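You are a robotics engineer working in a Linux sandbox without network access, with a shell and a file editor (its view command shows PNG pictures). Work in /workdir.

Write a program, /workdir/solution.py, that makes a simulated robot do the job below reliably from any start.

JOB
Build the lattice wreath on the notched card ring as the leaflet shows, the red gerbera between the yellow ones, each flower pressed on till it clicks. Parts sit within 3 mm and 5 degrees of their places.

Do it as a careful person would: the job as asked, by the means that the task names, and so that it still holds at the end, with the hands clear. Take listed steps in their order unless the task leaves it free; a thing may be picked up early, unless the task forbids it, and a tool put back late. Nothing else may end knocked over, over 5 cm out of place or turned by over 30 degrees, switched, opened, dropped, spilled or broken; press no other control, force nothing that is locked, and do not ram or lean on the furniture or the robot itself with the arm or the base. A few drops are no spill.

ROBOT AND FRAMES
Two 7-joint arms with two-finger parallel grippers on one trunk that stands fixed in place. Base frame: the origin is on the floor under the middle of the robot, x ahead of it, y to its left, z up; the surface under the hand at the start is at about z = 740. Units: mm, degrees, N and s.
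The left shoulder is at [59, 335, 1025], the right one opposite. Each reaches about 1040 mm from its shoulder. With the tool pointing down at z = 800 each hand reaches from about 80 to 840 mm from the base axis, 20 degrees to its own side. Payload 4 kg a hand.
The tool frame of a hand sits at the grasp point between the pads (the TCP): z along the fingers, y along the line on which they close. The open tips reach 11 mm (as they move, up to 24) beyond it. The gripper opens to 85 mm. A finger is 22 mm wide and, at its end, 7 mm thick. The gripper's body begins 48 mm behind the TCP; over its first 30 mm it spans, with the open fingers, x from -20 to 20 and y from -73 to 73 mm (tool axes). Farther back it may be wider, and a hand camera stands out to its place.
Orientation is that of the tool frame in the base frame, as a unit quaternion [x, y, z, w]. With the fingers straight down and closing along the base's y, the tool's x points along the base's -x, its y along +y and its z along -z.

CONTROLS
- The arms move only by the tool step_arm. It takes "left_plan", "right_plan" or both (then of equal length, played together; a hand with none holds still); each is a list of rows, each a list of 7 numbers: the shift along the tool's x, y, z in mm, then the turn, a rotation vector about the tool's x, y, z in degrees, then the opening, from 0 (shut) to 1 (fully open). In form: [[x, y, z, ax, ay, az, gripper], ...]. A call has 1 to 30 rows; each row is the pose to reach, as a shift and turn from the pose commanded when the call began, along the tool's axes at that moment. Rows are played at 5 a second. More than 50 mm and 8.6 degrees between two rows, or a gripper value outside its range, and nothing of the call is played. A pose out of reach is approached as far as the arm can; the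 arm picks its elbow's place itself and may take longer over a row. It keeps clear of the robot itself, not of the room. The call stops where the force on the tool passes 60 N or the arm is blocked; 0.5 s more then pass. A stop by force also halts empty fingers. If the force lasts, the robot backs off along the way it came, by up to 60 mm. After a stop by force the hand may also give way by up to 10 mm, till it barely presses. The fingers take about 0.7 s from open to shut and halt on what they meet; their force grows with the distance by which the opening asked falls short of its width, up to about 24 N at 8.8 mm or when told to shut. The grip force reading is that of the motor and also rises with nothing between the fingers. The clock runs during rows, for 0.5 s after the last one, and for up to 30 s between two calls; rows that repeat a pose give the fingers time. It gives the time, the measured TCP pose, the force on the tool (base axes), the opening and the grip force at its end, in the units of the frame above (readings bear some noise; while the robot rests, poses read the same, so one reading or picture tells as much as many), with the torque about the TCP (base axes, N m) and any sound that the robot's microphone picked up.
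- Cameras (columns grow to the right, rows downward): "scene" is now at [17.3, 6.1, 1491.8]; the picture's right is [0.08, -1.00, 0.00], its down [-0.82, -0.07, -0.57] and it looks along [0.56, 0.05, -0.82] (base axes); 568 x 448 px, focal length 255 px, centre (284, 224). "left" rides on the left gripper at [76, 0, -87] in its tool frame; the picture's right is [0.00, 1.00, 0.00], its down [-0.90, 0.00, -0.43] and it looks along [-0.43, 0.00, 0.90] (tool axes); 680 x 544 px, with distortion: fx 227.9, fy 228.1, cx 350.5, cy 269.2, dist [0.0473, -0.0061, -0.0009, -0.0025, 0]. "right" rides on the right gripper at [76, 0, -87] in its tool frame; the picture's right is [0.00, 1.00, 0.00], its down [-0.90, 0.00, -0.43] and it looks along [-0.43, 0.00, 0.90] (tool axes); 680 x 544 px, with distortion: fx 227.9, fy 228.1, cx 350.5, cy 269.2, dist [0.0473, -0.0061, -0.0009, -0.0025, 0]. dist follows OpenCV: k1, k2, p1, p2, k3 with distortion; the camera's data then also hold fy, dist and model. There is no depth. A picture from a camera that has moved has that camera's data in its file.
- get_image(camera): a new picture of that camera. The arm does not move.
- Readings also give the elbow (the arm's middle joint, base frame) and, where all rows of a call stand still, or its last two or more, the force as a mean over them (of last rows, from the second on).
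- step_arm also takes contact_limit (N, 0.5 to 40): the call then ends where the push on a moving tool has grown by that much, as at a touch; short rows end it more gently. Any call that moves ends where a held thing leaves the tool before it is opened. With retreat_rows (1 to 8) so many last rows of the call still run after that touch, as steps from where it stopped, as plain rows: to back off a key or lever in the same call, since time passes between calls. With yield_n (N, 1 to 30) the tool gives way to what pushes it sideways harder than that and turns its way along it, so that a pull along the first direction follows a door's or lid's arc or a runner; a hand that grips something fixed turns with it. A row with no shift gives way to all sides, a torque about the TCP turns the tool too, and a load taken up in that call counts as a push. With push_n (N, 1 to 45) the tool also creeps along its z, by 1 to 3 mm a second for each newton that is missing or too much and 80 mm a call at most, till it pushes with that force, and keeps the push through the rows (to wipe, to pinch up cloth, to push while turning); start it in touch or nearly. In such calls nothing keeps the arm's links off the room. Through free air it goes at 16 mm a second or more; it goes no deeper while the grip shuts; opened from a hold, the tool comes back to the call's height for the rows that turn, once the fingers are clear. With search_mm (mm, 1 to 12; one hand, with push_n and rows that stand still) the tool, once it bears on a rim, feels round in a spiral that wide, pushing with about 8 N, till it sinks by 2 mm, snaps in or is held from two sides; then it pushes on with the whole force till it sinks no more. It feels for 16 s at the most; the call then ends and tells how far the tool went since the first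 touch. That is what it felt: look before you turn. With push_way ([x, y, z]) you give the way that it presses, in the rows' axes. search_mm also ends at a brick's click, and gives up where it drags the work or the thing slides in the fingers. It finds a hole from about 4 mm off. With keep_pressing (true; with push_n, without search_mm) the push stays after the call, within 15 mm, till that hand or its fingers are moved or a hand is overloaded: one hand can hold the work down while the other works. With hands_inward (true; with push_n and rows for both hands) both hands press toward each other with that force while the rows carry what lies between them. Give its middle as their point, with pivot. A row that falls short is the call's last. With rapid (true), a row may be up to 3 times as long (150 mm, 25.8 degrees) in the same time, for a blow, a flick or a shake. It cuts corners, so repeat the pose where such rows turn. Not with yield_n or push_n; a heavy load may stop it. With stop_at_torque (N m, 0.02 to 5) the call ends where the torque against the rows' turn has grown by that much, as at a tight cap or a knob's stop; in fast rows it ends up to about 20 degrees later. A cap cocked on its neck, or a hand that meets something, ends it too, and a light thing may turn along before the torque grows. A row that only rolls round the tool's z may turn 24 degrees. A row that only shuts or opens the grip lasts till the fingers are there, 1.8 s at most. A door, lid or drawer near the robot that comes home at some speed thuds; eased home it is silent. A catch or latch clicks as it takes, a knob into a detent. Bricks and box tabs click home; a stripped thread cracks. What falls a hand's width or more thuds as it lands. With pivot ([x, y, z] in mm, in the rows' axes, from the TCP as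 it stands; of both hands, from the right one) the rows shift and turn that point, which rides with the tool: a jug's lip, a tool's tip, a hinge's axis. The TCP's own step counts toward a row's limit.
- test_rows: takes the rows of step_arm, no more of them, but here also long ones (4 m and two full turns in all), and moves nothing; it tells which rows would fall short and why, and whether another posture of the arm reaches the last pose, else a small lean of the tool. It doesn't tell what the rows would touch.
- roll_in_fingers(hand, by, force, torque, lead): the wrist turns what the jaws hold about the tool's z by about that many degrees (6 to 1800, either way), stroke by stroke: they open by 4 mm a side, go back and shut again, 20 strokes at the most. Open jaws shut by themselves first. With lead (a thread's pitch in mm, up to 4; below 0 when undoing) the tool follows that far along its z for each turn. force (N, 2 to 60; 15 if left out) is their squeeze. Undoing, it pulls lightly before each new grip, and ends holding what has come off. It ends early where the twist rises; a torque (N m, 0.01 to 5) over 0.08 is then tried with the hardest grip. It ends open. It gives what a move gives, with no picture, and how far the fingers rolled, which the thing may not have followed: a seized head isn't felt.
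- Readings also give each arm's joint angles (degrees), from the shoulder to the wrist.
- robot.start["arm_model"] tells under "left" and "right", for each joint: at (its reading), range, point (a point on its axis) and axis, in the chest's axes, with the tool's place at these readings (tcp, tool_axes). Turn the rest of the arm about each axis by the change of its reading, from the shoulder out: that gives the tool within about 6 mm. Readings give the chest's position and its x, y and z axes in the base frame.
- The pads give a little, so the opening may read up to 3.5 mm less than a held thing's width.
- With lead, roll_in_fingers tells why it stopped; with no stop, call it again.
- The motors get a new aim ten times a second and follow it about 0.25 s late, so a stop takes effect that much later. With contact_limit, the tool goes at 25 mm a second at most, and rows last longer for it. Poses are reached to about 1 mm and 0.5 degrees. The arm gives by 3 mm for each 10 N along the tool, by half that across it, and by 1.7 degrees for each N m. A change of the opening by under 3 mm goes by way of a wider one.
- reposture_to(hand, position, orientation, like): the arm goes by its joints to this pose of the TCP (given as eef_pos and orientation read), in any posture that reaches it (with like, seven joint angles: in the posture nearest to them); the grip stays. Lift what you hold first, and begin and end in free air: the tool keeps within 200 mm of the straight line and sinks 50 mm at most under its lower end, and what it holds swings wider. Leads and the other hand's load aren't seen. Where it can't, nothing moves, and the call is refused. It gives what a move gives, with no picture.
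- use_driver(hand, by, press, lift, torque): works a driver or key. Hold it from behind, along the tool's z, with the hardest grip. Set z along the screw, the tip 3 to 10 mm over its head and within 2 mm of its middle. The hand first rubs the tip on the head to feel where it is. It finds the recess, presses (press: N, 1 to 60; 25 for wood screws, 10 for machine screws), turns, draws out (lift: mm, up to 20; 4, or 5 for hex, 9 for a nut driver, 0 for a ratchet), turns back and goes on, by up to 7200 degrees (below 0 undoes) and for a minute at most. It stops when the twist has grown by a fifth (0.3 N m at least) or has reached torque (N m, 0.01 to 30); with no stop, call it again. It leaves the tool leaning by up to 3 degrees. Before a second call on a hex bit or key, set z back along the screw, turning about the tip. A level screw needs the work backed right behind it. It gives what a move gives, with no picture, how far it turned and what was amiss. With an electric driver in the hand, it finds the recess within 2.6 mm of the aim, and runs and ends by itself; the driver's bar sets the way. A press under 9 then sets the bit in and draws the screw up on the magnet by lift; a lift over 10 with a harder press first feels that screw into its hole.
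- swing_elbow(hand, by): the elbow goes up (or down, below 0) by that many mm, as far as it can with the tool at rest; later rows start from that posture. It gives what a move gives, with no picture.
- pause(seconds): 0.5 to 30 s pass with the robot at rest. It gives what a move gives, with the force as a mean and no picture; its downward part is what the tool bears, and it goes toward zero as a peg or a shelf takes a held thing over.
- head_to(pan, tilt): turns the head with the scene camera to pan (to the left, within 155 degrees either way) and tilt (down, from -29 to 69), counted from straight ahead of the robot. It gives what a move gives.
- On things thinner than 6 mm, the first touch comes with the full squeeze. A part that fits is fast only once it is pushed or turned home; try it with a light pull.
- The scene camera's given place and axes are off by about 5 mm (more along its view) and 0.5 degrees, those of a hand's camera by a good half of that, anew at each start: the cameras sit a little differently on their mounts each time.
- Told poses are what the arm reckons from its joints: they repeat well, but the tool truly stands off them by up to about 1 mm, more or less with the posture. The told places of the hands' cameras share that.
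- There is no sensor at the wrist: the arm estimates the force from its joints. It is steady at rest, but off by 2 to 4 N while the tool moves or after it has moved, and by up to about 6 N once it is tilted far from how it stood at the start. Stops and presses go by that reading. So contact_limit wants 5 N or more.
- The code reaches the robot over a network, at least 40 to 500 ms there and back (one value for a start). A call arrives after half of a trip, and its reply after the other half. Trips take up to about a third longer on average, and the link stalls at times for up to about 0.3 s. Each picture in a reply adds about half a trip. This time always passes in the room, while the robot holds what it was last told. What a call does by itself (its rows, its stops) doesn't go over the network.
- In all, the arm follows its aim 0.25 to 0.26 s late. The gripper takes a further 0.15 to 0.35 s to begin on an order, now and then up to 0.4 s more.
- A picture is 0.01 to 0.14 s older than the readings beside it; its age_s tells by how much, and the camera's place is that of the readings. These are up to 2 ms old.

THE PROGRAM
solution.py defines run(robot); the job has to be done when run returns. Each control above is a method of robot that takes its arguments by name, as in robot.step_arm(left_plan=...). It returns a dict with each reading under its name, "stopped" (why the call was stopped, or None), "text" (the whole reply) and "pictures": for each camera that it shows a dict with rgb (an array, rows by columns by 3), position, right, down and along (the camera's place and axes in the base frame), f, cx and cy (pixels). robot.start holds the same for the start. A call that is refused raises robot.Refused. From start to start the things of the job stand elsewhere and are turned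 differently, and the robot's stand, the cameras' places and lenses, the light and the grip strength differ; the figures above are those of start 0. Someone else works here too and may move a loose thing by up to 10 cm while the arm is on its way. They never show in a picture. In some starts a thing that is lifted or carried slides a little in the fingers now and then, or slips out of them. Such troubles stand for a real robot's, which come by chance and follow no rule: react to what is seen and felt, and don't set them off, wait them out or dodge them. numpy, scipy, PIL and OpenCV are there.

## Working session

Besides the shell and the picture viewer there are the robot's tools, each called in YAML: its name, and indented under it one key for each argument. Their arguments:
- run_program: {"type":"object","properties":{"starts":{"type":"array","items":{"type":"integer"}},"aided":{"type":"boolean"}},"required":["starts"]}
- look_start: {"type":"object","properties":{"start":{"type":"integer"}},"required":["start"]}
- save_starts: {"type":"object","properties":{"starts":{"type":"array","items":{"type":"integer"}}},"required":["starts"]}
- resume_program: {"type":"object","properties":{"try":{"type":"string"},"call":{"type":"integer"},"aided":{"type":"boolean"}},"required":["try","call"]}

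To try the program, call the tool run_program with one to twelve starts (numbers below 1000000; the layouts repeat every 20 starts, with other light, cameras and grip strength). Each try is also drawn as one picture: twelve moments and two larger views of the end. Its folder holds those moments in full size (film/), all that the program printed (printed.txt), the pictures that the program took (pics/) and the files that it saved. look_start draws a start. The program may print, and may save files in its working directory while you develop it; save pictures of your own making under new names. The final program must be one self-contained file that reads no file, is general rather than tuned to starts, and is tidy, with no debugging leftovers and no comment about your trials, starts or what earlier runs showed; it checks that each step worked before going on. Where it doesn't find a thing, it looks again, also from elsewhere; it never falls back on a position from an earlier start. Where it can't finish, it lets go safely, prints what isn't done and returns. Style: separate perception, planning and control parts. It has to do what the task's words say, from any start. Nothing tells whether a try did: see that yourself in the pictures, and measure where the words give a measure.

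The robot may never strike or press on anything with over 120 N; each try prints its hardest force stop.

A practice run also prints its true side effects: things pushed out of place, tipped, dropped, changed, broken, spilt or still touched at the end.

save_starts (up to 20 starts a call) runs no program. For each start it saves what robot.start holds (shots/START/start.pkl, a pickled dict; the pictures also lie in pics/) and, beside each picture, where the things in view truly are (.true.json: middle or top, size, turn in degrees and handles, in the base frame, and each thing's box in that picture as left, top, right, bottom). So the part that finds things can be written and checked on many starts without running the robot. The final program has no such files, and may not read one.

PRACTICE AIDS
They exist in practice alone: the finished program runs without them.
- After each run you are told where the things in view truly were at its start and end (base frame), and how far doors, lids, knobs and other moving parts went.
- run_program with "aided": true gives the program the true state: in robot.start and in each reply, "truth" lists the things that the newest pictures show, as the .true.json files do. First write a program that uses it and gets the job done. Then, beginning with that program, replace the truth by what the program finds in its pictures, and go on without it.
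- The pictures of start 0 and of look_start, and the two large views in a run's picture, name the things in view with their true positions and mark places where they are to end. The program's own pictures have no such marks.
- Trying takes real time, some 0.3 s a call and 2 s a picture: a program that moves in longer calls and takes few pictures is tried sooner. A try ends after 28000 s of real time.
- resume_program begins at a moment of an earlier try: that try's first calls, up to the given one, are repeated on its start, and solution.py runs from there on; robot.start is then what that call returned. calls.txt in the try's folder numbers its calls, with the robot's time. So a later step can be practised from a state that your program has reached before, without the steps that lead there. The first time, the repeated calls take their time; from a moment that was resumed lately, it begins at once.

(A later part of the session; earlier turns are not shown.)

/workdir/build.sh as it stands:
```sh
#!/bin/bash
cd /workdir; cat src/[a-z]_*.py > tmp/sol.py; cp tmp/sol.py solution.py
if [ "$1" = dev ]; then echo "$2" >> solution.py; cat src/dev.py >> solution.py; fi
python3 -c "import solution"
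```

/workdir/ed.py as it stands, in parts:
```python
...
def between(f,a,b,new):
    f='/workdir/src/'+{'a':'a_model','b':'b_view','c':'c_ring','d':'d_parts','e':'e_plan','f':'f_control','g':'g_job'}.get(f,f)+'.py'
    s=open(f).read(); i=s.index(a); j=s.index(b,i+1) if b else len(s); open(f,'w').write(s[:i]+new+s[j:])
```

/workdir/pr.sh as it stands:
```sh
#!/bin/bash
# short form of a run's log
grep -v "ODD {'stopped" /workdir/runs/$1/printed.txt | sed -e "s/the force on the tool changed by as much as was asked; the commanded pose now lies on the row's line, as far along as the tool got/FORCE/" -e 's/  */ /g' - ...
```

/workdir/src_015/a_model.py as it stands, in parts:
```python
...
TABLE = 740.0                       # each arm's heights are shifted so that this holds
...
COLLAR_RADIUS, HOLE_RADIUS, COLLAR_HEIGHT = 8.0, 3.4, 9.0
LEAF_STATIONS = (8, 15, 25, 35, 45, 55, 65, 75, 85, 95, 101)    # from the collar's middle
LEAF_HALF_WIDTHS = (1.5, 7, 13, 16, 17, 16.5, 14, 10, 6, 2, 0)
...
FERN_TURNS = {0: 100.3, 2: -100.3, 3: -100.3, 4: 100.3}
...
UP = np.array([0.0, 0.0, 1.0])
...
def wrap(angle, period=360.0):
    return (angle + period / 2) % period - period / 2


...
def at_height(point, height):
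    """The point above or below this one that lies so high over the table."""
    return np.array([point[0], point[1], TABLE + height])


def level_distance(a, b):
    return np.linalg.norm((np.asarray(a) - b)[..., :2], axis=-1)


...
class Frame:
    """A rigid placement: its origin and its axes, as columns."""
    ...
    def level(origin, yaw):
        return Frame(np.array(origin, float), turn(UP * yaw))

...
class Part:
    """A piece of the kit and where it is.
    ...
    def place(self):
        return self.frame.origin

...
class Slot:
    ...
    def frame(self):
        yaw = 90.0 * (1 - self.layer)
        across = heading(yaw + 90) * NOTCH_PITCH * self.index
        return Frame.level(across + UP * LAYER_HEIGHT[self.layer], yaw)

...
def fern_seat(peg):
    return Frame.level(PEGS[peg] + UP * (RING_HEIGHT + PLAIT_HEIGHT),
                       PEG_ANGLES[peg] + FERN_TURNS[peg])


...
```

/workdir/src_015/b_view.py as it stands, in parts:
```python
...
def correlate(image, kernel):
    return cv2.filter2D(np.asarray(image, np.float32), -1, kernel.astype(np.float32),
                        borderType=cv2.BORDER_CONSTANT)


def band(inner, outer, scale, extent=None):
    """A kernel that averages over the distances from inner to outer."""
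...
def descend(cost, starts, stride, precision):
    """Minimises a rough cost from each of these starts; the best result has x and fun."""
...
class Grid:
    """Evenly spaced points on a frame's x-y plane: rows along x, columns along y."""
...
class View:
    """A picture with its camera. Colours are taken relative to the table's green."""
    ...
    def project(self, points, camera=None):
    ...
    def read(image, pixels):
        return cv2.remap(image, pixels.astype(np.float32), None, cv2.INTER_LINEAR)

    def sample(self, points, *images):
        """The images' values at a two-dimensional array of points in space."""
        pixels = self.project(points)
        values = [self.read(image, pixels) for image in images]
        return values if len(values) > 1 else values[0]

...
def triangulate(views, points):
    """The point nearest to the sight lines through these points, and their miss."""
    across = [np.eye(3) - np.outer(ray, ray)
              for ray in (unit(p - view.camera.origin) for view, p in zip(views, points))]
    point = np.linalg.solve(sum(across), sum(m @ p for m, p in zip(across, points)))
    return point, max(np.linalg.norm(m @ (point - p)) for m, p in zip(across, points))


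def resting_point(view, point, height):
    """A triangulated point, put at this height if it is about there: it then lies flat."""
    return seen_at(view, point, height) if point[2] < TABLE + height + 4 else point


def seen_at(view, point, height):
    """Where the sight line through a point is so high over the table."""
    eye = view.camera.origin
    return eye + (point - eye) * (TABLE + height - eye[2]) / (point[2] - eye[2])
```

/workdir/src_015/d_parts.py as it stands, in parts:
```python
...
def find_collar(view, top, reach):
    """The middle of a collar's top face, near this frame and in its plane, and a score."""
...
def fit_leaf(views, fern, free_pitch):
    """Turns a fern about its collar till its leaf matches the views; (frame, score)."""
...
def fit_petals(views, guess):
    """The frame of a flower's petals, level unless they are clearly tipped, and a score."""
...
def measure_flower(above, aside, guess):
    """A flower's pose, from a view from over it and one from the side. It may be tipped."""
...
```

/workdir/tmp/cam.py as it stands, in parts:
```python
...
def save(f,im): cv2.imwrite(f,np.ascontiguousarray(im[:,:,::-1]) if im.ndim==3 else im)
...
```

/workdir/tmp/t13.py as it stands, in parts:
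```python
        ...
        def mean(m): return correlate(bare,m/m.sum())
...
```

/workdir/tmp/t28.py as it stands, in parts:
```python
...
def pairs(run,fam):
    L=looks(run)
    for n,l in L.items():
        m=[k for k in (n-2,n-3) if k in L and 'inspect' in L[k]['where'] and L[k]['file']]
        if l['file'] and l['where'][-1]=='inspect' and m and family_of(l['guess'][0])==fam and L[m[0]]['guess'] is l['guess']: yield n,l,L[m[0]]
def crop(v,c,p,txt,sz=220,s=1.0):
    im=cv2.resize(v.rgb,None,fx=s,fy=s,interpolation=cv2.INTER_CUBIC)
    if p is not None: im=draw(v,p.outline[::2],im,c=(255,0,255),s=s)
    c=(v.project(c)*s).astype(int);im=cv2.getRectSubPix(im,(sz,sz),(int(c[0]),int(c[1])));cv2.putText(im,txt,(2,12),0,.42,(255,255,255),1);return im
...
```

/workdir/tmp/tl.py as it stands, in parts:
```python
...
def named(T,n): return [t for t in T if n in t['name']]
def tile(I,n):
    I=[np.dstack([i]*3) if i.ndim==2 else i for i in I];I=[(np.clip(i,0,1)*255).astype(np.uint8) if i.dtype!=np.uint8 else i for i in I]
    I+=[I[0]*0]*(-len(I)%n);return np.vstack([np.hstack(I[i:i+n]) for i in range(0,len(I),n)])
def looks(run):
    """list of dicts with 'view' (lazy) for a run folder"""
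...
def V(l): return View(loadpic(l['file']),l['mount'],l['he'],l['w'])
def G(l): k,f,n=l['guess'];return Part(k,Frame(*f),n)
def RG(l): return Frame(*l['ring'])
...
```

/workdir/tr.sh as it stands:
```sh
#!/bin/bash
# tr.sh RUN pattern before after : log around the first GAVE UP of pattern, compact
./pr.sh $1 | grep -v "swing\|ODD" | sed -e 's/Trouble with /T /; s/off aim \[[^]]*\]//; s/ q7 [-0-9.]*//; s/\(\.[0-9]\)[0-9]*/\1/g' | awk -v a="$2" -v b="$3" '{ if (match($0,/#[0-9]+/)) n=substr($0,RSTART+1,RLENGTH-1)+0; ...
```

View /workdir/tmp/o.png

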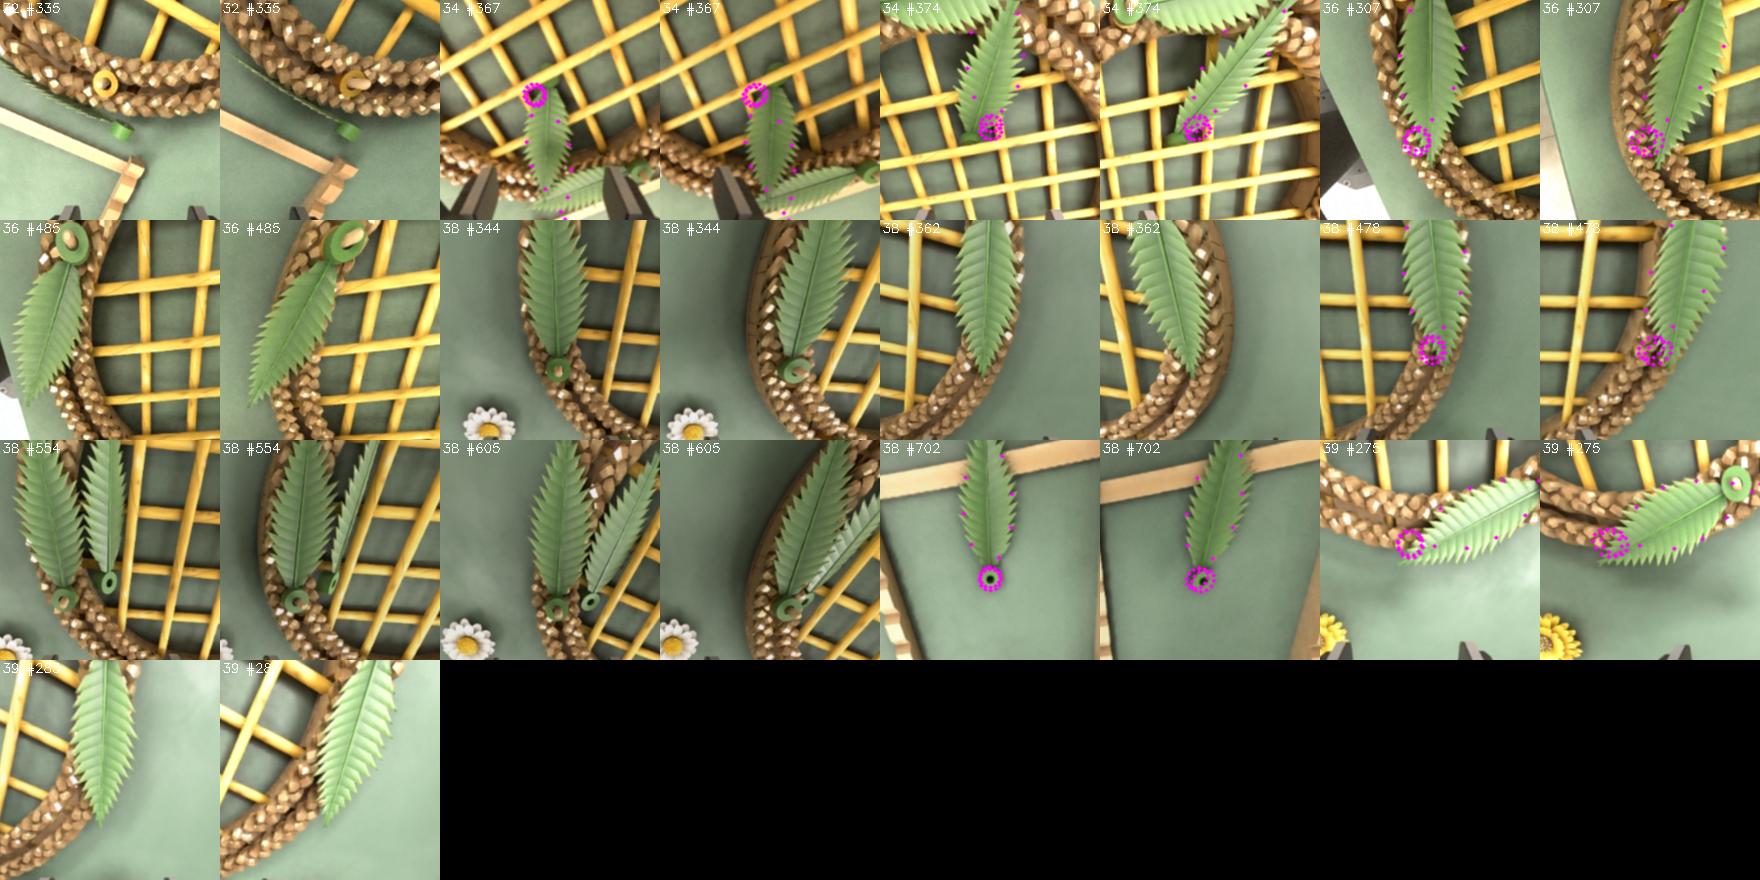

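```bash
cd /workdir; f(){ ./tr.sh 015_start$1 $2 $3 | grep -v "FORCE None\|thud\|lower \|release " | sed 's/true-est.*//; s/ L 0.0//' | uniq -c | sed 's/^ *1 //'; }; for s in 33 35 38 39 42; do echo == $s; ./tr.sh 015_start$s 200 1900 | grep "done a .* flower\|GAVE UP a .* flower\|out of reach" | cut -c1-36 | uniq | head -12| tr '\n' ';'; echo; done; f 42 380 520 | head -70
```

```text
== 33
#524 t=921.5 done a yellow flower; r;#539 t=947.0 done a red flower; ring;T a yellow flower: out of reach;Trouble: GAVE UP a yellow flower;#836 t=1530.1 done a white flower; r;#851 t=1552.4 done a white flower; r;
== 35
#366 t=538.9 done a yellow flower; r;#412 t=614.8 done a red flower; ring;Trouble: GAVE UP a yellow flower;#659 t=1094.6 done a white flower; r;#674 t=1116.1 done a white flower; r;
== 38
#731 t=1209.3 done a yellow flower; ;#746 t=1232.9 done a red flower; rin;#761 t=1257.3 done a yellow flower; ;T a white flower: out of reach;#881 t=1462.0 done a white flower; r;T a white flower: out of reach;Trouble: GAVE UP a white flower;T the last look at a fern: out of re;
== 39
#652 t=1164.0 done a yellow flower; ;Trouble: GAVE UP a red flower;#883 t=1622.1 done a yellow flower; ;#911 t=1671.4 done a white flower; r;#983 t=1790.9 done a white flower; r;
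== 42
#413 t=690.3 done a yellow flower; r;#492 t=823.1 done a red flower; ring;T a yellow flower: out of reach;Trouble: GAVE UP a yellow flower;#846 t=1437.0 done a white flower; r;#862 t=1460.8 done a white flower; r;
 #381 seen left yellow [616.7 253.7 758.7] yaw 0.0 tilt 180.0 
 #387 seen left yellow [616.8 253. 759.9 ] yaw 0.0 tilt 180.0 
 #387 grasp cost 108 hold 0 tips [617.7 256.2 745.4] lean [-33.8 9.0 0. ] yaw 255 MAKESHIFT
 #391 picked yellow in hand [-10.7 0. 11.2] w 54.0  yaw -104.8 tilt 179.9 tw 262 
 #391 PUT DOWN yellow at [528.8 344.1 777.7] lean [-50.9 -50.9 0. ]
 #402 seen left yellow [428.1 440.9 740. ] yaw 0.0 tilt 0.0 
 #402 grasp cost 2 hold 0 tips [428.1 440.9 745.2 ] lean [ 0. -0. 0.] yaw 120 
 #407 picked yellow in hand [ 0.0 -0.1 25.4] w 54.4  yaw -60.0 tilt 0.1 tw 104 
 #411 None snap [([624.7, 79.3, 808.8], 54.4)]
#413 t=690.3 done a yellow flower; ring [495.9 98.3] 0.3 
 #417 seen left red [711.4 385.4 740. ] yaw 0.0 tilt 0.0 
 #417 grasp cost 9 hold 0 tips [711.4 385.4 745.2 ] lean [ 0. -0. 0.] yaw 105 
 #422 picked red in hand [-0.0 -0.1 25.1] w 54.4  yaw -75.0 tilt 0.2 tw 101 
 #423 FORCED DROP of red at [670.3 259.3 848. ]
T a red flower: it slipped out of the fingers
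 #430 seen left red [751.8 273.4 760.5] yaw 0.0 tilt 180.0 
 #436 seen left red [751.8 273.3 759.9] yaw 0.0 tilt 180.0 
 #436 grasp cost 35 hold 0 tips [744.6 273.3 740.9] lean [ 0. 4. -0.] yaw 180 MAKESHIFT
 #440 picked red in hand [ 5.9 -0.0 0.7] w 55.1  yaw 176.8 tilt 180.0 tw 185 
 #440 PUT DOWN red at [486.7 439.7 771.2] lean [-37.7 -61.3 0. ]
 #450 seen left red [468.3 461.2 743.5] yaw 3.4 tilt 33.4 
 #456 seen left red [467.8 461.4 742.3] yaw 2.9 tilt 32.9 
 #456 grasp cost 12 hold 6 tips [464.3 471.2 743.3] lean [ 0. -0. 0.] yaw 105 MAKESHIFT
 #460 picked red in hand [10.5 -0.8 20.5] w 54.7  yaw -75.9 tilt 32.9 tw 86 
 #460 PUT DOWN red at [476.9 383.9 765.4] lean [-21.4 -25.1 0. ]
 #461 FORCED DROP of red at [470.2 430.3 848. ]
T a red flower: it slipped out of the fingers
 #468 seen left red [556.8 443.5 740. ] yaw 0.0 tilt 0.0 
 #468 grasp cost 4 hold 0 tips [556.8 443.5 745.2 ] lean [ 0. -0. 0.] yaw 105 
 #473 picked red in hand [-0.0 -0.1 24.9] w 54.0  yaw -74.9 tilt 0.1 tw 93 
 #474 FORCED DROP of red at [588.2 7.1 835.9]
T a red flower: it slipped out of the fingers
 #481 seen left red [588.2 6.7 783.4] yaw 0.0 tilt 0.0 
 #481 grasp cost 57 hold 0 tips [588.2 6.7 788.6] lean [ 0. -0. 0.] yaw 60 
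 #486 picked red in hand [-1.0 0.0 25.9 ] w 54.4  yaw -119.9 tilt 0.1 tw 92 
 #490 None snap [([587.9, 6.9, 808.2], 54.4)]
#492 t=823.1 done a red flower; ring [495.7 98.3] 0.3 
 #496 seen left yellow [560.8 314.7 762.4] yaw 41.2 tilt 85.3 
 #503 seen left yellow [560.9 315. 764.2] yaw 39.2 tilt 84.9 
 #503 grasp cost 121 hold 2 tips [553.4 322.9 754.1] lean [-24.6 -24.6 0. ] yaw 315 MAKESHIFT
 #507 picked yellow in hand [-14.5 -0.2 17.9] w 53.6  yaw 137.2 tilt 84.9 tw 315 
 #507 PUT DOWN yellow at [452.6 316.3 763.6] lean [-43.7 -24.3 0. ]
 #517 seen left yellow [459.3 308.9 759.4] yaw 0.0 tilt 180.0 
```

```bash
cd /workdir; cat > f.sh <<'EOF'
#!/bin/bash
./tr.sh $1 $2 $3 | grep -v "FORCE None\|thud\|lower \|release " | sed 's/true-est.*//; s/ L 0.0//; s/\.[0-9]\?\([] ]\)/\1/g; s/in hand //' | uniq -c | sed 's/^ *1 //'
EOF
chmod +x f.sh; ./f.sh 015_start42 517 640 | grep -v seen| head -24; echo; ./f.sh 015_start38 761 1000 | grep -v seen| head -30; cd tmp; export OMP_NUM_THREADS=1; cat > t29.py <<'EOF'
from t28 import *
I=[]
for a in sys.argv[1:]:
    run,r=a.split(':');lo,hi=map(int,r.split('-'));seen=[]
    for n,l,k in pairs(run,'flower'):
        g=G(l)
        if not lo<=n<=hi or any(level_distance(g.place,s)<14 for s in seen): continue
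        seen.append(g.place);a,b=V(l),V(k);p=measure_flower(a,b,g);sc=fit_petals([a,b],g)[1]
        if p and p.frame.tilt==0 and p.place[2]<741: continue
        if p: seen.append(p.place)
        I+=[crop(v,g.frame([0,0,19]),p,f'{run[9:]} #{n} {p and round(p.frame.tilt)} s{sc:.2f}',150,1.4) for v in (a,b)]
save('o.png',tile(I,12))
EOF
python3 t29.py 015_start33:539-830 015_start35:412-650 015_start39:652-880 015_start42:490-840 015_start38:761-900
```

```text
 #523 grasp cost 113 hold 0 tips [461 309 745] lean [-17 30 0 ] yaw 210 MAKESHIFT
 #527 picked yellow [-10 -0 10] w 54  yaw -149 tilt 180 tw 213 
 #527 PUT DOWN yellow at [542 342 777] lean [-50 -50 0 ]
 #528 FORCED DROP of yellow at [525 335 848 ]
T a yellow flower: it slipped out of the fingers
 #541 grasp cost 105 hold 0 tips [559 290 745] lean [33 -9 0 ] yaw 75 MAKESHIFT
 #545 picked yellow [-10 -0 12] w 54  yaw 74 tilt 180 tw 81 
 #545 PUT DOWN yellow at [448 344 777] lean [-51 -50 0 ]
 #565 grasp cost 10 hold 7 tips [429 364 740 ] lean [ 0 -0 0] yaw 135 MAKESHIFT
 #569 picked yellow [ 9 -0 22 ] w 54  yaw -45 tilt 31 tw 130 
 #569 PUT DOWN yellow at [512 317 765] lean [-25 -17 0 ]
T a yellow flower: out of reach
 #572 PUT DOWN yellow at [429 364 760] lean [ 0 -0 0]
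 #573 FORCED DROP of yellow at [445 354 848 ]
Trouble putting it back: it slipped out of the fingers
 #590 grasp cost 109 hold 0 tips [531 280 745] lean [-24 24 0 ] yaw 225 MAKESHIFT
T a yellow flower: out of reach
 #609 grasp cost 109 hold 0 tips [531 280 745] lean [-24 24 0 ] yaw 225 MAKESHIFT
T a yellow flower: out of reach
 #628 grasp cost 108 hold 0 tips [531 282 745] lean [-24 24 0 ] yaw 225 MAKESHIFT
T a yellow flower: out of reach

#761 t=1257 done a yellow flower; ring [500 -5] 0 
 #765 grasp cost 7 hold 0 tips [371 162 745 ] lean [ 0 -0 0] yaw 150 
 #770 picked white [-0 0 26] w 43  yaw -29 tilt 0 tw 179 
 #771 FORCED DROP of white at [394 145 848 ]
T a white flower: it slipped out of the fingers
 #784 grasp cost 17 hold 15 tips [401 147 744] lean [ 0 -0 0] yaw 150 MAKESHIFT
 #788 picked white [-12 1 21] w 44  yaw -32 tilt 40 tw 179 
 #788 PUT DOWN white at [388 245 768 ] lean [-39 -6 0 ]
 #789 FORCED DROP of white at [388 245 823 ]
T a white flower: it slipped out of the fingers
 #811 grasp cost 38 hold 0 tips [449 224 741] lean [-4 2 0 ] yaw 240 MAKESHIFT
 #815 picked white [5 0 3] w 42  yaw -118 tilt 179 tw 175 
 #815 PUT DOWN white at [ 460 -282 770] lean [ 62 -35 0 ]
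T a white flower: out of reach
T a white flower: out of reach
T a white flower: out of reach
 #870 grasp cost 11 hold 0 tips [733 303 745 ] lean [ 0 -0 0] yaw 90 
 #875 picked white [-0 -0 26] w 42  yaw -90 tilt 0 tw 93 
 #879 stopped in row 6 (left hand): FORCE snap [([439.4, 107.8, 809], 42.9)]
#881 t=1462 done a white flower; ring [500 -7] 1 
T a white flower: out of reach
T a white flower: out of reach
      8 T a white flower: out of reach
```

View /workdir/tmp/o.png

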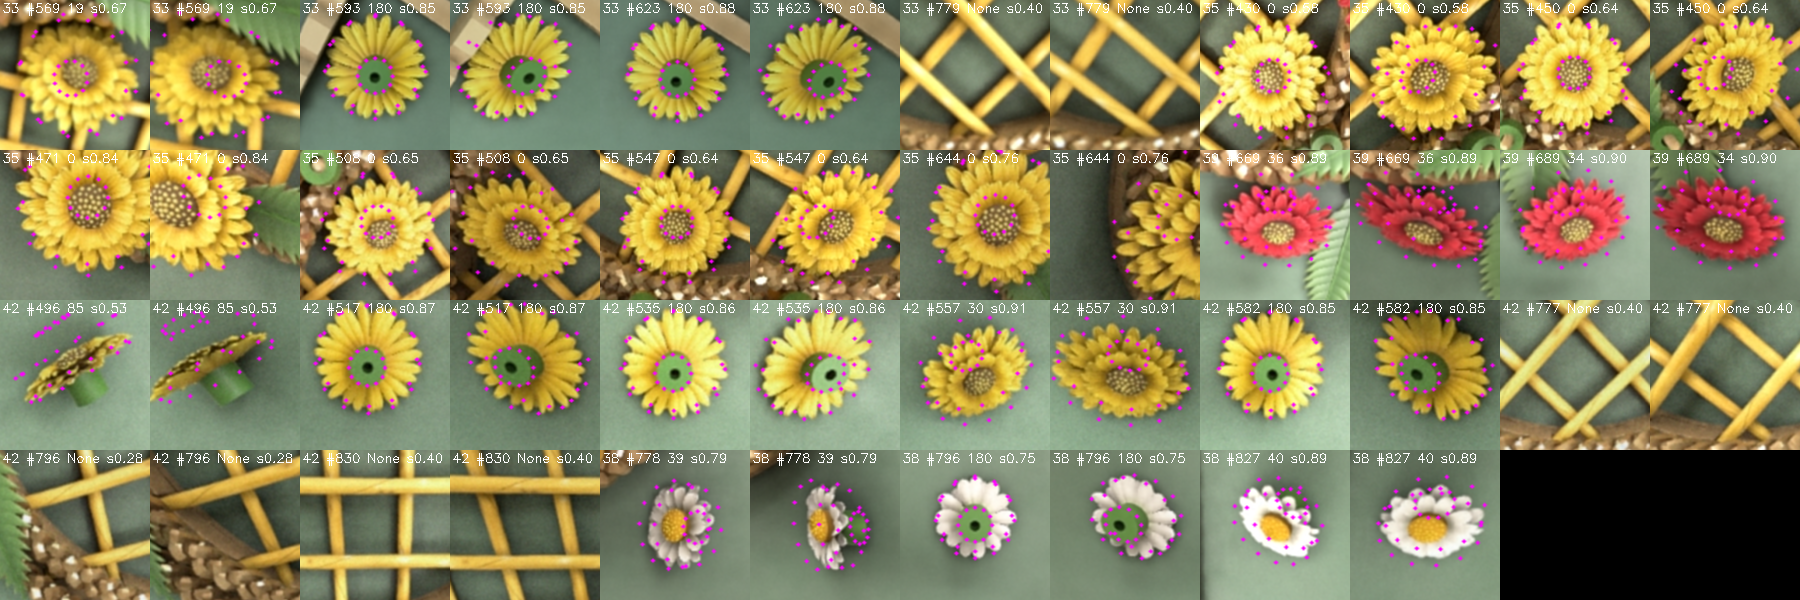

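```bash
cd /workdir; grep swing runs/015_start38/printed.txt | awk '{n=substr($1,2)+0; if(n>800&&n<905) print}' | cut -c1-130 | head -14; grep swing runs/015_start42/printed.txt | awk '{n=substr($1,2)+0; if(n>525&&n<615) print}'| cut -c1-130 | head -8;  ./f.sh 015_start33 560 720 | grep -v "seen\|slipped" | head -24; echo; ./f.sh 015_start35 420 500 | head -24; echo; ./f.sh 015_start39 660 720 | tail -12; ./tr.sh 015_start35 430 470 | grep FORCE
```

```text
  #821 swing {'hand': 'right', 'by': 150} [14.6, 17.6, 14.2, 96.7, 175.2, -66.5, -89.0] 95
  #824 swing {'hand': 'right', 'by': 150} [14.4, 19.9, 22.5, 132.9, 164.7, -29.7, -69.8] 88
  #829 swing {'hand': 'right', 'by': 150} [25.4, 14.8, 32.9, 102.4, 171.5, -65.2, -79.9] 90
  #832 swing {'hand': 'right', 'by': 150} [55.8, 84.0, 124.2, 115.6, 111.9, -117.5, -175.1] 255
  #835 swing {'hand': 'right', 'by': 150} [25.4, 15.2, 33.4, 102.0, 170.9, -65.9, -79.3] 90
  #838 swing {'hand': 'right', 'by': 150} [18.4, 20.3, 26.7, 133.1, 161.9, -29.8, -67.0] 88
  #843 swing {'hand': 'right', 'by': 150} [25.1, 14.9, 33.0, 102.4, 171.1, -65.3, -79.4] 90
  #846 swing {'hand': 'right', 'by': 150} [55.6, 84.0, 124.2, 115.9, 112.0, -117.4, -175.4] 256
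  #849 swing {'hand': 'right', 'by': 150} [25.5, 15.1, 33.4, 102.3, 171.1, -65.4, -79.5] 90
  #852 swing {'hand': 'right', 'by': 150} [18.5, 20.1, 26.7, 133.1, 162.1, -29.7, -67.9] 88
  #857 swing {'hand': 'right', 'by': 150} [24.5, 14.8, 32.0, 102.3, 171.6, -65.4, -79.6] 90
  #860 swing {'hand': 'right', 'by': 150} [55.7, 84.0, 124.1, 115.8, 112.2, -117.4, -175.4] 256
  #863 swing {'hand': 'right', 'by': 150} [24.6, 14.9, 32.2, 102.3, 171.5, -65.4, -79.8] 90
  #866 swing {'hand': 'right', 'by': 150} [4.9, 12.4, 40.1, 106.3, 171.3, -64.5, -51.6] 63
  #551 swing {'hand': 'left', 'by': 150} [7.0, 16.7, 15.3, 97.8, 175.3, -66.1, -80.4] 86
  #554 swing {'hand': 'left', 'by': 150} [7.4, 18.9, 21.4, 134.2, 165.8, -29.1, -79.4] 96
  #559 swing {'hand': 'left', 'by': 150} [15.6, 14.2, 31.7, 102.7, 171.9, -65.3, -71.6] 81
  #562 swing {'hand': 'left', 'by': 150} [3.7, 33.7, 28.4, 107.4, 158.1, -44.5, -98.4] 120
  #571 swing {'hand': 'left', 'by': 150} [33.5, 73.8, 99.8, 119.8, 93.6, -109.0, -175.0] 261
  #576 swing {'hand': 'left', 'by': 150} [21.1, 16.3, 39.1, 101.4, 168.8, -66.3, -68.4] 82
  #579 swing {'hand': 'left', 'by': 150} [14.6, 27.5, 18.3, 117.0, 166.0, -37.5, -76.9] 92
  #584 swing {'hand': 'left', 'by': 150} [13.3, 24.9, 17.9, 85.8, 172.3, -70.7, -84.3] 92
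 #561 picked yellow [ 0 -0 25] w 54  yaw -45 tilt 0 tw 135 
 #562 FORCED DROP of yellow at [537 19 848 ]
 #579 grasp cost 201 hold 0 tips [534 30 771] lean [ 0 -0 0] yaw 105 
 #583 picked yellow [-1 -0 41] w 54  yaw -75 tilt 0 tw 138 
 #583 PUT DOWN yellow at [ 492 -121 782] lean [-0 -0 0 ]
 #584 FORCED DROP of yellow at [ 498 -102 848 ]
 #612 grasp cost 173 hold 0 tips [430 -85 745] lean [ 9 -33 0 ] yaw 15 MAKESHIFT
 #615 stopped in row 1 (left hand): the held thing left the tool; the commanded pose is now the measured one None [([419.5, -87.7, 765], 0.0)]
T a yellow flower: the fingers closed to 0 mm, not 55
 #642 grasp cost 126 hold 0 tips [462 -79 745] lean [ 30 -17 0 ] yaw 60 MAKESHIFT
 #646 picked yellow [-9 0 12 ] w 54  yaw 60 tilt 180 tw 107 
 #646 PUT DOWN yellow at [446 345 777] lean [-50 -50 0 ]
T a yellow flower: out of reach
 #649 PUT DOWN yellow at [456 -89 761] lean [ 30 -17 0 ]
 #681 grasp cost 128 hold 0 tips [465 -73 745] lean [-33 9 0 ] yaw 255 MAKESHIFT
 #685 picked yellow [-10 -0 9] w 54  yaw -105 tilt 179 tw 299 
 #685 PUT DOWN yellow at [447 344 777 ] lean [-51 -50 0 ]
 #686 FORCED DROP of yellow at [462 56 848 ]

 #421 picked yellow [ 0 -0 25] w 54  yaw -75 tilt 0 tw 92 
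 #422 FORCED DROP of yellow at [522 -47 848 ]
T a yellow flower: it slipped out of the fingers
 #430 seen right yellow [523 -38 752] yaw 0 tilt 0 
 #439 seen left yellow [525 -41 751] yaw -0 tilt 14 
 #439 grasp cost 609 hold 30 tips [525 -37 763] lean [ 0 -0 0] yaw 135 MAKESHIFT
T a yellow flower: the fingers closed to 0 mm, not 55
 #450 seen right yellow [541 -29 748] yaw 0 tilt 0 
 #459 seen left yellow [541 -29 749] yaw 0 tilt 0 
 #459 grasp cost 545 hold 0 tips [541 -29 767] lean [ 0 -0 0] yaw 135 
T a yellow flower: the fingers closed to 0 mm, not 55
 #471 seen left yellow [661 48 781] yaw 0 tilt 0 
 #471 grasp cost 81 hold 0 tips [661 48 786] lean [ 0 -0 0] yaw 45 
 #476 picked yellow [-1 0 24] w 54  yaw -135 tilt 0 tw 70 
T a yellow flower: the ring isn't where it was
 #479 PUT DOWN yellow at [661 48 806] lean [ 0 -0 0]
 #492 seen left yellow [600 133 740 ] yaw 0 tilt 0 
 #498 seen left yellow [601 135 740 ] yaw 0 tilt 0 
 #498 grasp cost 552 hold 0 tips [601 135 758 ] lean [ 0 -0 0] yaw 45 
T a yellow flower: the fingers closed to 0 mm, not 55

 #680 PUT DOWN red at [600 117 767] lean [-14 -34 0 ]
 #681 FORCED DROP of red at [583 115 848 ]
T a red flower: it slipped out of the fingers
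 #689 seen left red [463 164 742] yaw 1 tilt 33 
 #695 seen left red [463 164 742] yaw 0 tilt 34 
 #695 grasp cost 15 hold 6 tips [462 175 743] lean [ 0 -0 0] yaw 90 MAKESHIFT
 #699 picked red [11 -0 20] w 53  yaw -90 tilt 34 tw 112 
 #699 PUT DOWN red at [561 154 765] lean [-32 -11 0 ]
 #700 FORCED DROP of red at [515 164 848 ]
T a red flower: it slipped out of the fingers
      9 T a red flower: none is to be seen
Trouble: GAVE UP a red flower
 #441 stopped in row 8 (left hand): FORCE None [([526.9, -37.1, 792.9], 71.6)]
 #461 stopped in row 8 (left hand): FORCE None [([542.0, -30.2, 793.0], 71.2)]
```

```bash
cd /workdir/tmp; export OMP_NUM_THREADS=1; cat t23.py; python3 - <<'EOF'
from tl import *
L=looks('015_start39');N=[n for n in L if 700<n<722];print(N)
save('o.png',tile([cv2.resize(V(L[n]).rgb,None,fx=.6,fy=.6,interpolation=cv2.INTER_AREA) for n in N[:8]],4))
EOF
```

```text
from tl import *
I=[]
for a in sys.argv[1:]:
    run,ns=a.split(':');L=looks(run)
    for n in map(int,ns.split(',')):
        l=L[min(L,key=lambda j:abs(j-n))];v=V(l);im=v.rgb[:420].copy()
        cv2.putText(im,f'{run[9:]} #{l["n"]}',(2,14),0,.5,(0,0,255),2);I.append(im)
save('o.png',tile(I,min(3,len(I))))
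[703, 705, 707, 709, 712, 715, 718, 720]
```

View /workdir/tmp/o.png

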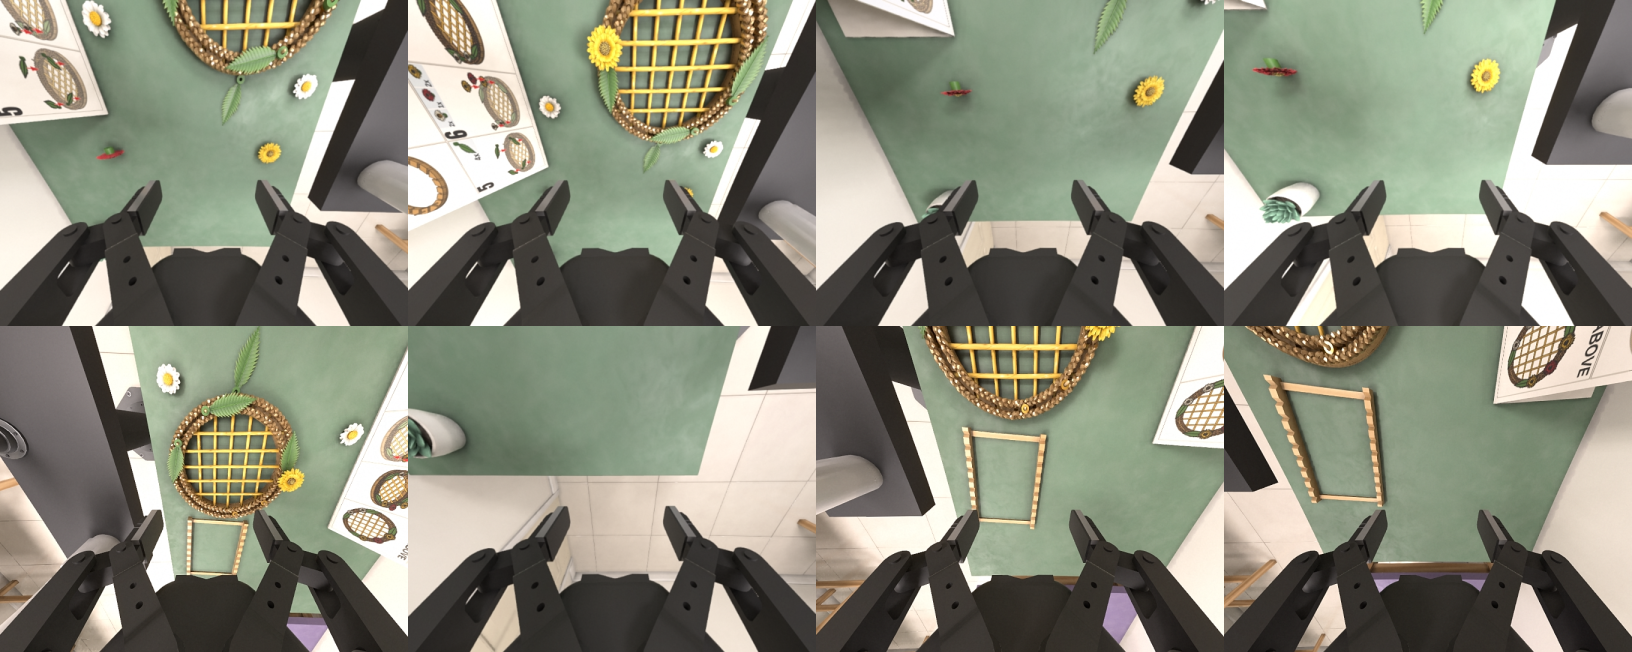

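```bash
cd /workdir
cat > tmp/e4.py <<'EOF'
import sys; sys.path.insert(0,'/workdir'); from ed import *
between('d','def measure_fern','''# ======================================================================================
# Perception: flowers''','''def fern_by_collar(above, aside, guess):
    """The frame of a fern whose collar shows its hole in both views, or None."""
    first, first_score = find_collar(above, Frame.level(guess(UP * COLLAR_HEIGHT), 0), (14, 14))
    ahead = seen_at(above, first, max(22, first[2] - TABLE))
    second, second_score = find_collar(aside, Frame.level(ahead, 0), (20, 20))
    top, miss = triangulate([above, aside], [first, second])
    global DBG; DBG = [first_score, second_score, miss]
    if first_score < 0.15 or second_score < 0.12 or miss > 1.5 or top[2] < TABLE + 4:
        return None
    under = resting_point(above, top, COLLAR_HEIGHT) - UP * COLLAR_HEIGHT
    frame, score = fit_leaf([above, aside], Frame.level(under, guess.yaw), True)
    DBG.append(score)
    if under[2] < TABLE + 1 and frame.tilt < 4:
        frame = Frame.level(under, frame.yaw)
    return frame if score > 0.2 else None


class Silhouette:
    """Rates how much of a view's leaf green a fern would cover, however it lies."""
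    STATIONS = np.linspace(LEAF_STATIONS[0], LEAF_STATIONS[-1], 32)
    HALF = np.c_[STATIONS, np.interp(STATIONS, LEAF_STATIONS, LEAF_HALF_WIDTHS), 0 * STATIONS + 2]
    POINTS = np.vstack([UP * COLLAR_HEIGHT / 2, HALF, HALF[::-1] * [1, -1, 1]])

    def __init__(self, view, near, others):
        self.view = view
        self.weights = (view.leafy - 0.35) * view.clear
        for other in others:
            hull = cv2.convexHull(view.project(other.outline).round().astype(np.int32))
            cv2.fillConvexPoly(self.weights, hull, 0)
        self.sums = np.cumsum(self.weights, axis=1) - self.weights / 2
        self.scale = view.focal[0] / ((near - view.camera.origin) @ view.camera.axes[:, 2])
        self.spots = correlate(self.weights, band(0, 7, self.scale)) * np.pi * 7 ** 2

    def middle(self, near):
        """The middle of the green round this point."""
        grid = Grid(Frame.level(near, 0), 90, 90, 0.5)
        green = np.maximum(self.view.sample(grid.points, self.weights) - 0.15, 0) + 1e-9
        for _ in range(4):
            weights = green * np.exp(-(level_distance(grid.points, near) / 55) ** 4)
            near = np.tensordot(weights, grid.points) / weights.sum()
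        return near

    def cover(self, frame):
        """The weights' integral over the fern, in square mm, by Green's theorem."""
        pixels = self.view.project(frame(self.POINTS))[None]
        x, y = pixels[0, 1:].T
        steps = (np.roll(y, -1) - np.roll(y, 1)) / 2
        leaf = View.read(self.sums, pixels)[0, 1:] @ steps * np.sign(x @ steps)
        return leaf / self.scale ** 2 + View.read(self.spots, pixels[:, :1])[0, 0]


def fern_by_outline(views, guess, others):
    """The rough frame of a fern that may lie any way up, and how much green it covers."""
    near = at_height(guess([46, 0, 0]), 18)
    silhouettes = [Silhouette(view, near, others) for view in views]
    middle, _ = triangulate(views, [silhouette.middle(near) for silhouette in silhouettes])
    middle[2] = np.clip(middle[2], TABLE + 2, TABLE + 50)

    def posed(x):
        axes = Rotation.from_euler("ZYX", x[3:] * [2, 2, 4], degrees=True).as_matrix()
        return Frame(x[:3] - axes @ [46, 0, 2], axes)

    def cost(x):
        return -np.mean([silhouette.cover(posed(x)) for silhouette in silhouettes])

    starts = [np.r_[middle, (guess.yaw + way) / 2, 0, roll / 4]
              for way in (0, 180) for roll in (-65, 0, 65)]
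    best = descend(cost, starts, 6.0, 0.3).x
    best = descend(cost, [best, best + [0, 0, 0, 0, 0, 180 / 4]], 3.0, 0.1)
    return posed(best.x), -best.fun


def measure_fern(above, aside, guess):
    return None


''')
EOF
python3 tmp/e4.py; ./build.sh; cd tmp; export OMP_NUM_THREADS=1; cat > t30.py <<'EOF'
from t28 import *
def built(l,t0):
    R=[t for t in l['truth'] if 'ring' in t['name']];B=[]
    for t in named(l['truth'],'fern'):
        for p in FERN_TURNS:
            s=RG(l)@fern_seat(p)
            if t is not t0 and level_distance(t['centre'],s([46.5,0,0]))<10 and abs(t['centre'][2]-778)<2: B.append(Part('fern',s))
    return B
def cases(runs):
  for run in runs:
    seen=[]
    for n,l,k in pairs(run,'fern'):
        g=G(l);T=named(l['truth'],'fern');t=min(T,key=lambda t:level_distance(t['centre'],g.middle)) if T else None
        key=np.r_[g.place[:2],g.frame.yaw/3]
        if not t or sum(np.abs(key-s).max()<9 for s in seen)>(t['centre'][2]>750): continue
        seen.append(key);yield run,n,l,V(l),V(k),g,t
if __name__=='__main__':
  I=[]
  for run,n,l,a,b,g,t in cases(sys.argv[1:]):
        f=fern_by_collar(a,b,g.frame);d=np.array(sol.DBG);t0=time.time();o,c=fern_by_outline([a,b],g.frame,built(l,t));t0=time.time()-t0
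        e=lambda f:'--' if f is None else '%4.1f y%4.0f t%3.0f'%(np.linalg.norm(f([46.5,0,4.5])-t['centre']),wrap(f.yaw-t['yaw']),f.tilt)
        print(run[1:3],run[9:],n,'z%d t%d'%(t['centre'][2],t['tilt']),'|',e(f),d,'|',e(o),round(c),'%.1fs'%t0*(t0>3))
EOF
python3 t30.py 015_start{32,34,36,38,39,48} > o1.txt & python3 t30.py 014_start{23,28,22} > o2.txt; wait; cat o1.txt o2.txt | sed 's/  */ /g'
```

```text
15 32 261 z744 t0 | 1.1 y 0 t 0 [0.57 0.49 0.06 0.82] | 0.7 y -1 t162 1521 
15 32 279 z744 t0 | 2.2 y -0 t 0 [0.55 0.49 0.08 0.81] | 2.5 y -1 t169 1455 
15 32 297 z744 t0 | 0.9 y 0 t 0 [0.52 0.51 0.01 0.84] | 0.9 y -0 t172 1511 
15 32 314 z744 t0 | 0.9 y -1 t 0 [0.54 0.49 0.09 0.72] | 3.6 y 0 t 6 895 
15 32 335 z759 t90 | -- [0.17 0.16 2.7 ] | 70.4 y 160 t 81 120 
15 32 347 z759 t90 | -- [0.17 0.31 0.3 0.05] | 42.9 y 172 t117 -12 
15 34 159 z749 t8 | 1.1 y 1 t 8 [0.27 0.44 0.54 0.84] | 3.5 y 0 t171 1541 
15 34 262 z744 t0 | 1.0 y 0 t 0 [0.51 0.45 0.16 0.81] | 1.2 y 1 t169 1544 
15 34 290 z744 t0 | 1.8 y 0 t 0 [0.46 0.43 0.36 0.77] | 1.9 y 1 t168 1499 
15 34 320 z744 t0 | 1.1 y 0 t 0 [0.52 0.48 0.12 0.8 ] | 1.4 y 0 t169 1511 
15 34 340 z744 t0 | 0.9 y 1 t 0 [0.47 0.43 0.2 0.77] | 5.2 y -1 t 14 1140 
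15 34 352 z763 t0 | 2.2 y 2 t 3 [0.44 0.52 0.1 0.71] | 4.1 y -1 t 7 1020 
15 34 367 z766 t26 | 14.1 y 18 t 29 [0.2 0.25 0.52 0.4 ] | 4.1 y 0 t 28 1373 
15 34 374 z766 t26 | 14.4 y 15 t 27 [0.21 0.22 0.97 0.36] | 4.1 y 1 t156 1303 
15 34 383 z766 t26 | -- [0.19 0.21 2.8 ] | 4.0 y 1 t 25 1365 
15 36 243 z744 t0 | 0.5 y -0 t 0 [0.49 0.42 0.29 0.8 ] | 1.1 y 0 t169 1545 
15 36 258 z771 t8 | 0.8 y 0 t 7 [0.46 0.48 0.15 0.65] | 41.9 y 170 t 88 4626 
15 36 264 z771 t8 | 1.1 y 0 t 8 [0.35 0.51 0.08 0.69] | 9.2 y -1 t148 1457 
15 36 277 z744 t0 | 0.6 y 0 t 0 [0.5 0.5 0.07 0.79] | 1.3 y 0 t170 1415 
15 36 294 z744 t0 | 1.4 y -1 t 0 [0.55 0.49 0.12 0.78] | 1.7 y -0 t168 1548 
15 36 307 z778 t0 | 10.4 y 169 t 4 [0.18 0.17 0.21 0.5 ] | 7.0 y-178 t172 2335 
15 36 318 z763 t0 | 0.9 y 0 t 0 [0.54 0.57 0.08 0.76] | 2.4 y -0 t 2 1452 
15 36 330 z763 t0 | 1.6 y -0 t 0 [0.45 0.53 0.12 0.84] | 4.4 y -0 t 3 1853 
15 36 338 z763 t0 | -- [0.23 0.58 4.17] | 3.8 y -0 t 5 1634 
15 36 381 z744 t0 | 1.2 y -0 t 0 [0.56 0.5 0. 0.79] | 1.3 y 0 t169 1581 
15 36 433 z744 t0 | 1.0 y -1 t 0 [0.35 0.39 0.16 0.78] | 1.8 y 0 t172 905 
15 36 458 z744 t0 | 1.5 y 0 t 0 [0.41 0.43 0.3 0.81] | 1.6 y -0 t170 1497 
15 36 485 z778 t0 | -- [0. 0.15 2.76] | 3.7 y -0 t177 1497 
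15 36 494 z744 t0 | 0.6 y 1 t 0 [0.48 0.43 0.38 0.82] | 2.5 y 1 t177 1362 
15 36 514 z744 t0 | 0.9 y 0 t 0 [0.47 0.45 0.3 0.8 ] | 1.5 y 1 t169 1550 
15 38 257 z744 t0 | 1.2 y -0 t 0 [0.57 0.5 0.03 0.81] | 0.9 y 0 t168 1549 
15 38 270 z763 t0 | 2.0 y 0 t 0 [0.46 0.54 0.04 0.82] | 2.4 y 1 t176 1839 
15 38 276 z763 t0 | 1.3 y 0 t 2 [0.35 0.43 0.08 0.79] | 3.2 y 1 t 4 1682 
15 38 288 z744 t0 | 1.2 y 0 t 0 [0.51 0.48 0.14 0.81] | 1.4 y 1 t171 1543 
15 38 305 z744 t0 | 1.6 y 0 t 0 [0.56 0.51 0.25 0.8 ] | 0.8 y 1 t170 1551 
15 38 318 z744 t0 | 0.7 y 0 t 0 [0.53 0.51 0.17 0.8 ] | 0.9 y 1 t169 1559 
15 38 331 z744 t0 | 1.1 y 0 t 0 [0.51 0.46 0.07 0.81] | 2.2 y -1 t174 1309 
15 38 344 z778 t0 | -- [0.28 0.21 3.36] | 3.5 y -0 t179 1967 
15 38 350 z778 t0 | -- [0.27 0.25 4.54] | 2.9 y 1 t178 1995 
15 38 362 z778 t0 | -- [0.16 0.14 8.64] | 3.8 y 180 t171 1876 
15 38 368 z778 t0 | -- [0.14 0.23 0.52] | 6.3 y 0 t 3 1678 
15 38 385 z744 t0 | 2.2 y 0 t 0 [0.52 0.47 0.66 0.79] | 2.8 y 1 t168 1558 
15 38 398 z742 t177 | 3.0 y -0 t 0 [0.52 0.49 0.05 0.79] | 3.9 y -1 t174 1522 
15 38 478 z778 t0 | 6.1 y 172 t 9 [0.18 0.16 0.15 0.46] | 3.8 y-176 t172 2187 
15 38 499 z778 t0 | 5.8 y 170 t 7 [0.22 0.19 0.09 0.34] | 113.2 y-150 t104 15239 
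15 38 554 z766 t133 | -- [0.42 0.23 3.64] | 8.1 y -2 t 50 586 
15 38 560 z766 t133 | 4.5 y 1 t 8 [0.4 0.41 0.02 0.41] | 2.4 y -1 t136 1377 
15 38 605 z778 t0 | -- [0.24 0.26 4.37] | 2.3 y 0 t178 1725 
15 38 611 z778 t0 | 12.1 y -4 t 28 [0.25 0.26 0.42 0.45] | 2.2 y 0 t178 1650 
15 38 702 z748 t4 | 2.3 y 0 t 5 [0.49 0.47 0.21 0.78] | 3.6 y 0 t171 1494 
15 39 260 z744 t0 | 0.6 y 0 t 0 [0.59 0.52 0.22 0.81] | 0.9 y 1 t171 1542 
15 39 275 z778 t0 | 11.3 y 174 t 3 [0.15 0.17 0.27 0.46] | 3.9 y 1 t174 1358 
15 39 283 z778 t0 | -- [0.12 0.15 7.09] | 5.8 y -1 t168 1191 
15 39 289 z778 t0 | -- [0.14 0.15 0.5 ] | 4.6 y-176 t 24 1552 
15 39 301 z778 t0 | -- [0.12 0.13 7.49] | 4.8 y 1 t165 1640 
15 39 313 z744 t0 | 1.2 y 0 t 0 [0.49 0.52 0.18 0.81] | 1.2 y -0 t169 1550 
15 39 343 z744 t0 | 1.5 y -1 t 0 [0.48 0.41 0.18 0.77] | 2.3 y 1 t172 1431 
15 39 356 z744 t0 | 1.5 y 0 t 0 [0.39 0.42 0.07 0.77] | 2.0 y 0 t169 1449 
15 39 436 z744 t0 | 1.5 y -0 t 0 [0.25 0.34 0.16 0.67] | 2.9 y -0 t176 799 
15 39 458 z744 t0 | 1.4 y 0 t 0 [0.58 0.57 0.27 0.84] | 1.6 y 0 t174 1454 
15 39 471 z745 t7 | 0.8 y -1 t 0 [0.58 0.52 0.08 0.69] | 43.6 y 138 t 14 1997 
15 39 559 z778 t0 | 1.5 y 0 t 0 [0.26 0.21 0.25 0.78] | 4.1 y 2 t 6 2224 
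15 39 616 z744 t0 | 0.6 y 0 t 0 [0.59 0.52 0.03 0.8 ] | 2.6 y 1 t168 1536 
15 48 180 z751 t10 | 1.9 y 0 t 10 [0.3 0.46 0.19 0.83] | 2.3 y -1 t169 1582 
15 48 219 z751 t13 | 1.3 y 1 t 11 [0.35 0.44 0.03 0.78] | 4.6 y 1 t173 1243 
15 48 273 z744 t0 | 0.9 y 0 t 0 [0.44 0.39 0.01 0.85] | 1.8 y 0 t173 1513 
15 48 283 z744 t0 | 1.0 y 1 t 0 [0.43 0.39 0.09 0.84] | 1.4 y 0 t172 1525 
15 48 301 z744 t0 | 0.9 y -0 t 0 [0.45 0.4 0.04 0.82] | 0.8 y -0 t168 1546 
15 48 318 z744 t0 | 1.0 y -0 t 0 [0.42 0.42 0.04 0.8 ] | 1.0 y -0 t168 1566 
15 48 339 z744 t0 | 0.8 y 0 t 0 [0.56 0.47 0.1 0.81] | 0.8 y 0 t171 1516 
14 23 209 z748 t6 | 1.0 y 2 t 5 [0.29 0.48 0.21 0.81] | 2.7 y 1 t172 1566 
14 23 285 z744 t0 | 0.9 y 0 t 0 [0.62 0.56 0. 0.81] | 0.9 y 1 t171 1520 
14 23 304 z744 t0 | 0.7 y 0 t 0 [0.53 0.44 0.01 0.81] | 1.2 y -1 t163 1603 
14 23 321 z744 t0 | 1.1 y 0 t 0 [0.51 0.47 0.17 0.8 ] | 9.7 y 3 t 20 1782 
14 23 341 z744 t0 | 0.9 y 0 t 0 [0.58 0.55 0.02 0.82] | 4.6 y -0 t 17 1526 
14 28 178 z751 t10 | 1.1 y 0 t 10 [0.3 0.47 0.08 0.84] | 3.0 y -1 t170 1573 
14 28 221 z751 t13 | 0.8 y 1 t 11 [0.36 0.46 0.07 0.71] | 4.2 y 1 t172 1081 
14 28 278 z744 t0 | 0.5 y 0 t 0 [0.42 0.4 0.04 0.85] | 1.6 y 1 t174 1490 
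14 28 296 z744 t0 | 0.7 y 0 t 0 [0.46 0.41 0. 0.8 ] | 2.7 y -0 t171 1417 
14 28 309 z744 t0 | 0.5 y 0 t 0 [0.47 0.41 0.02 0.83] | 1.3 y 0 t172 1494 
14 28 328 z744 t0 | 0.8 y 0 t 0 [0.42 0.42 0. 0.8 ] | 1.7 y 0 t171 1471 
14 28 358 z744 t0 | 1.3 y 0 t 0 [0.47 0.43 0.16 0.81] | 2.4 y 0 t171 1534 
14 22 283 z744 t0 | 1.0 y 0 t 0 [0.56 0.5 0.03 0.78] | 5.3 y 1 t 20 1744 
14 22 302 z744 t0 | 0.7 y 0 t 0 [0.59 0.51 0.25 0.68] | 5.3 y 1 t 4 783 
14 22 327 z744 t0 | 0.6 y -0 t 0 [0.58 0.51 0. 0.71] | 4.6 y 1 t 13 986 
14 22 357 z744 t0 | 0.9 y 0 t 0 [0.58 0.5 0.08 0.79] | 4.5 y 3 t 19 1703 
```

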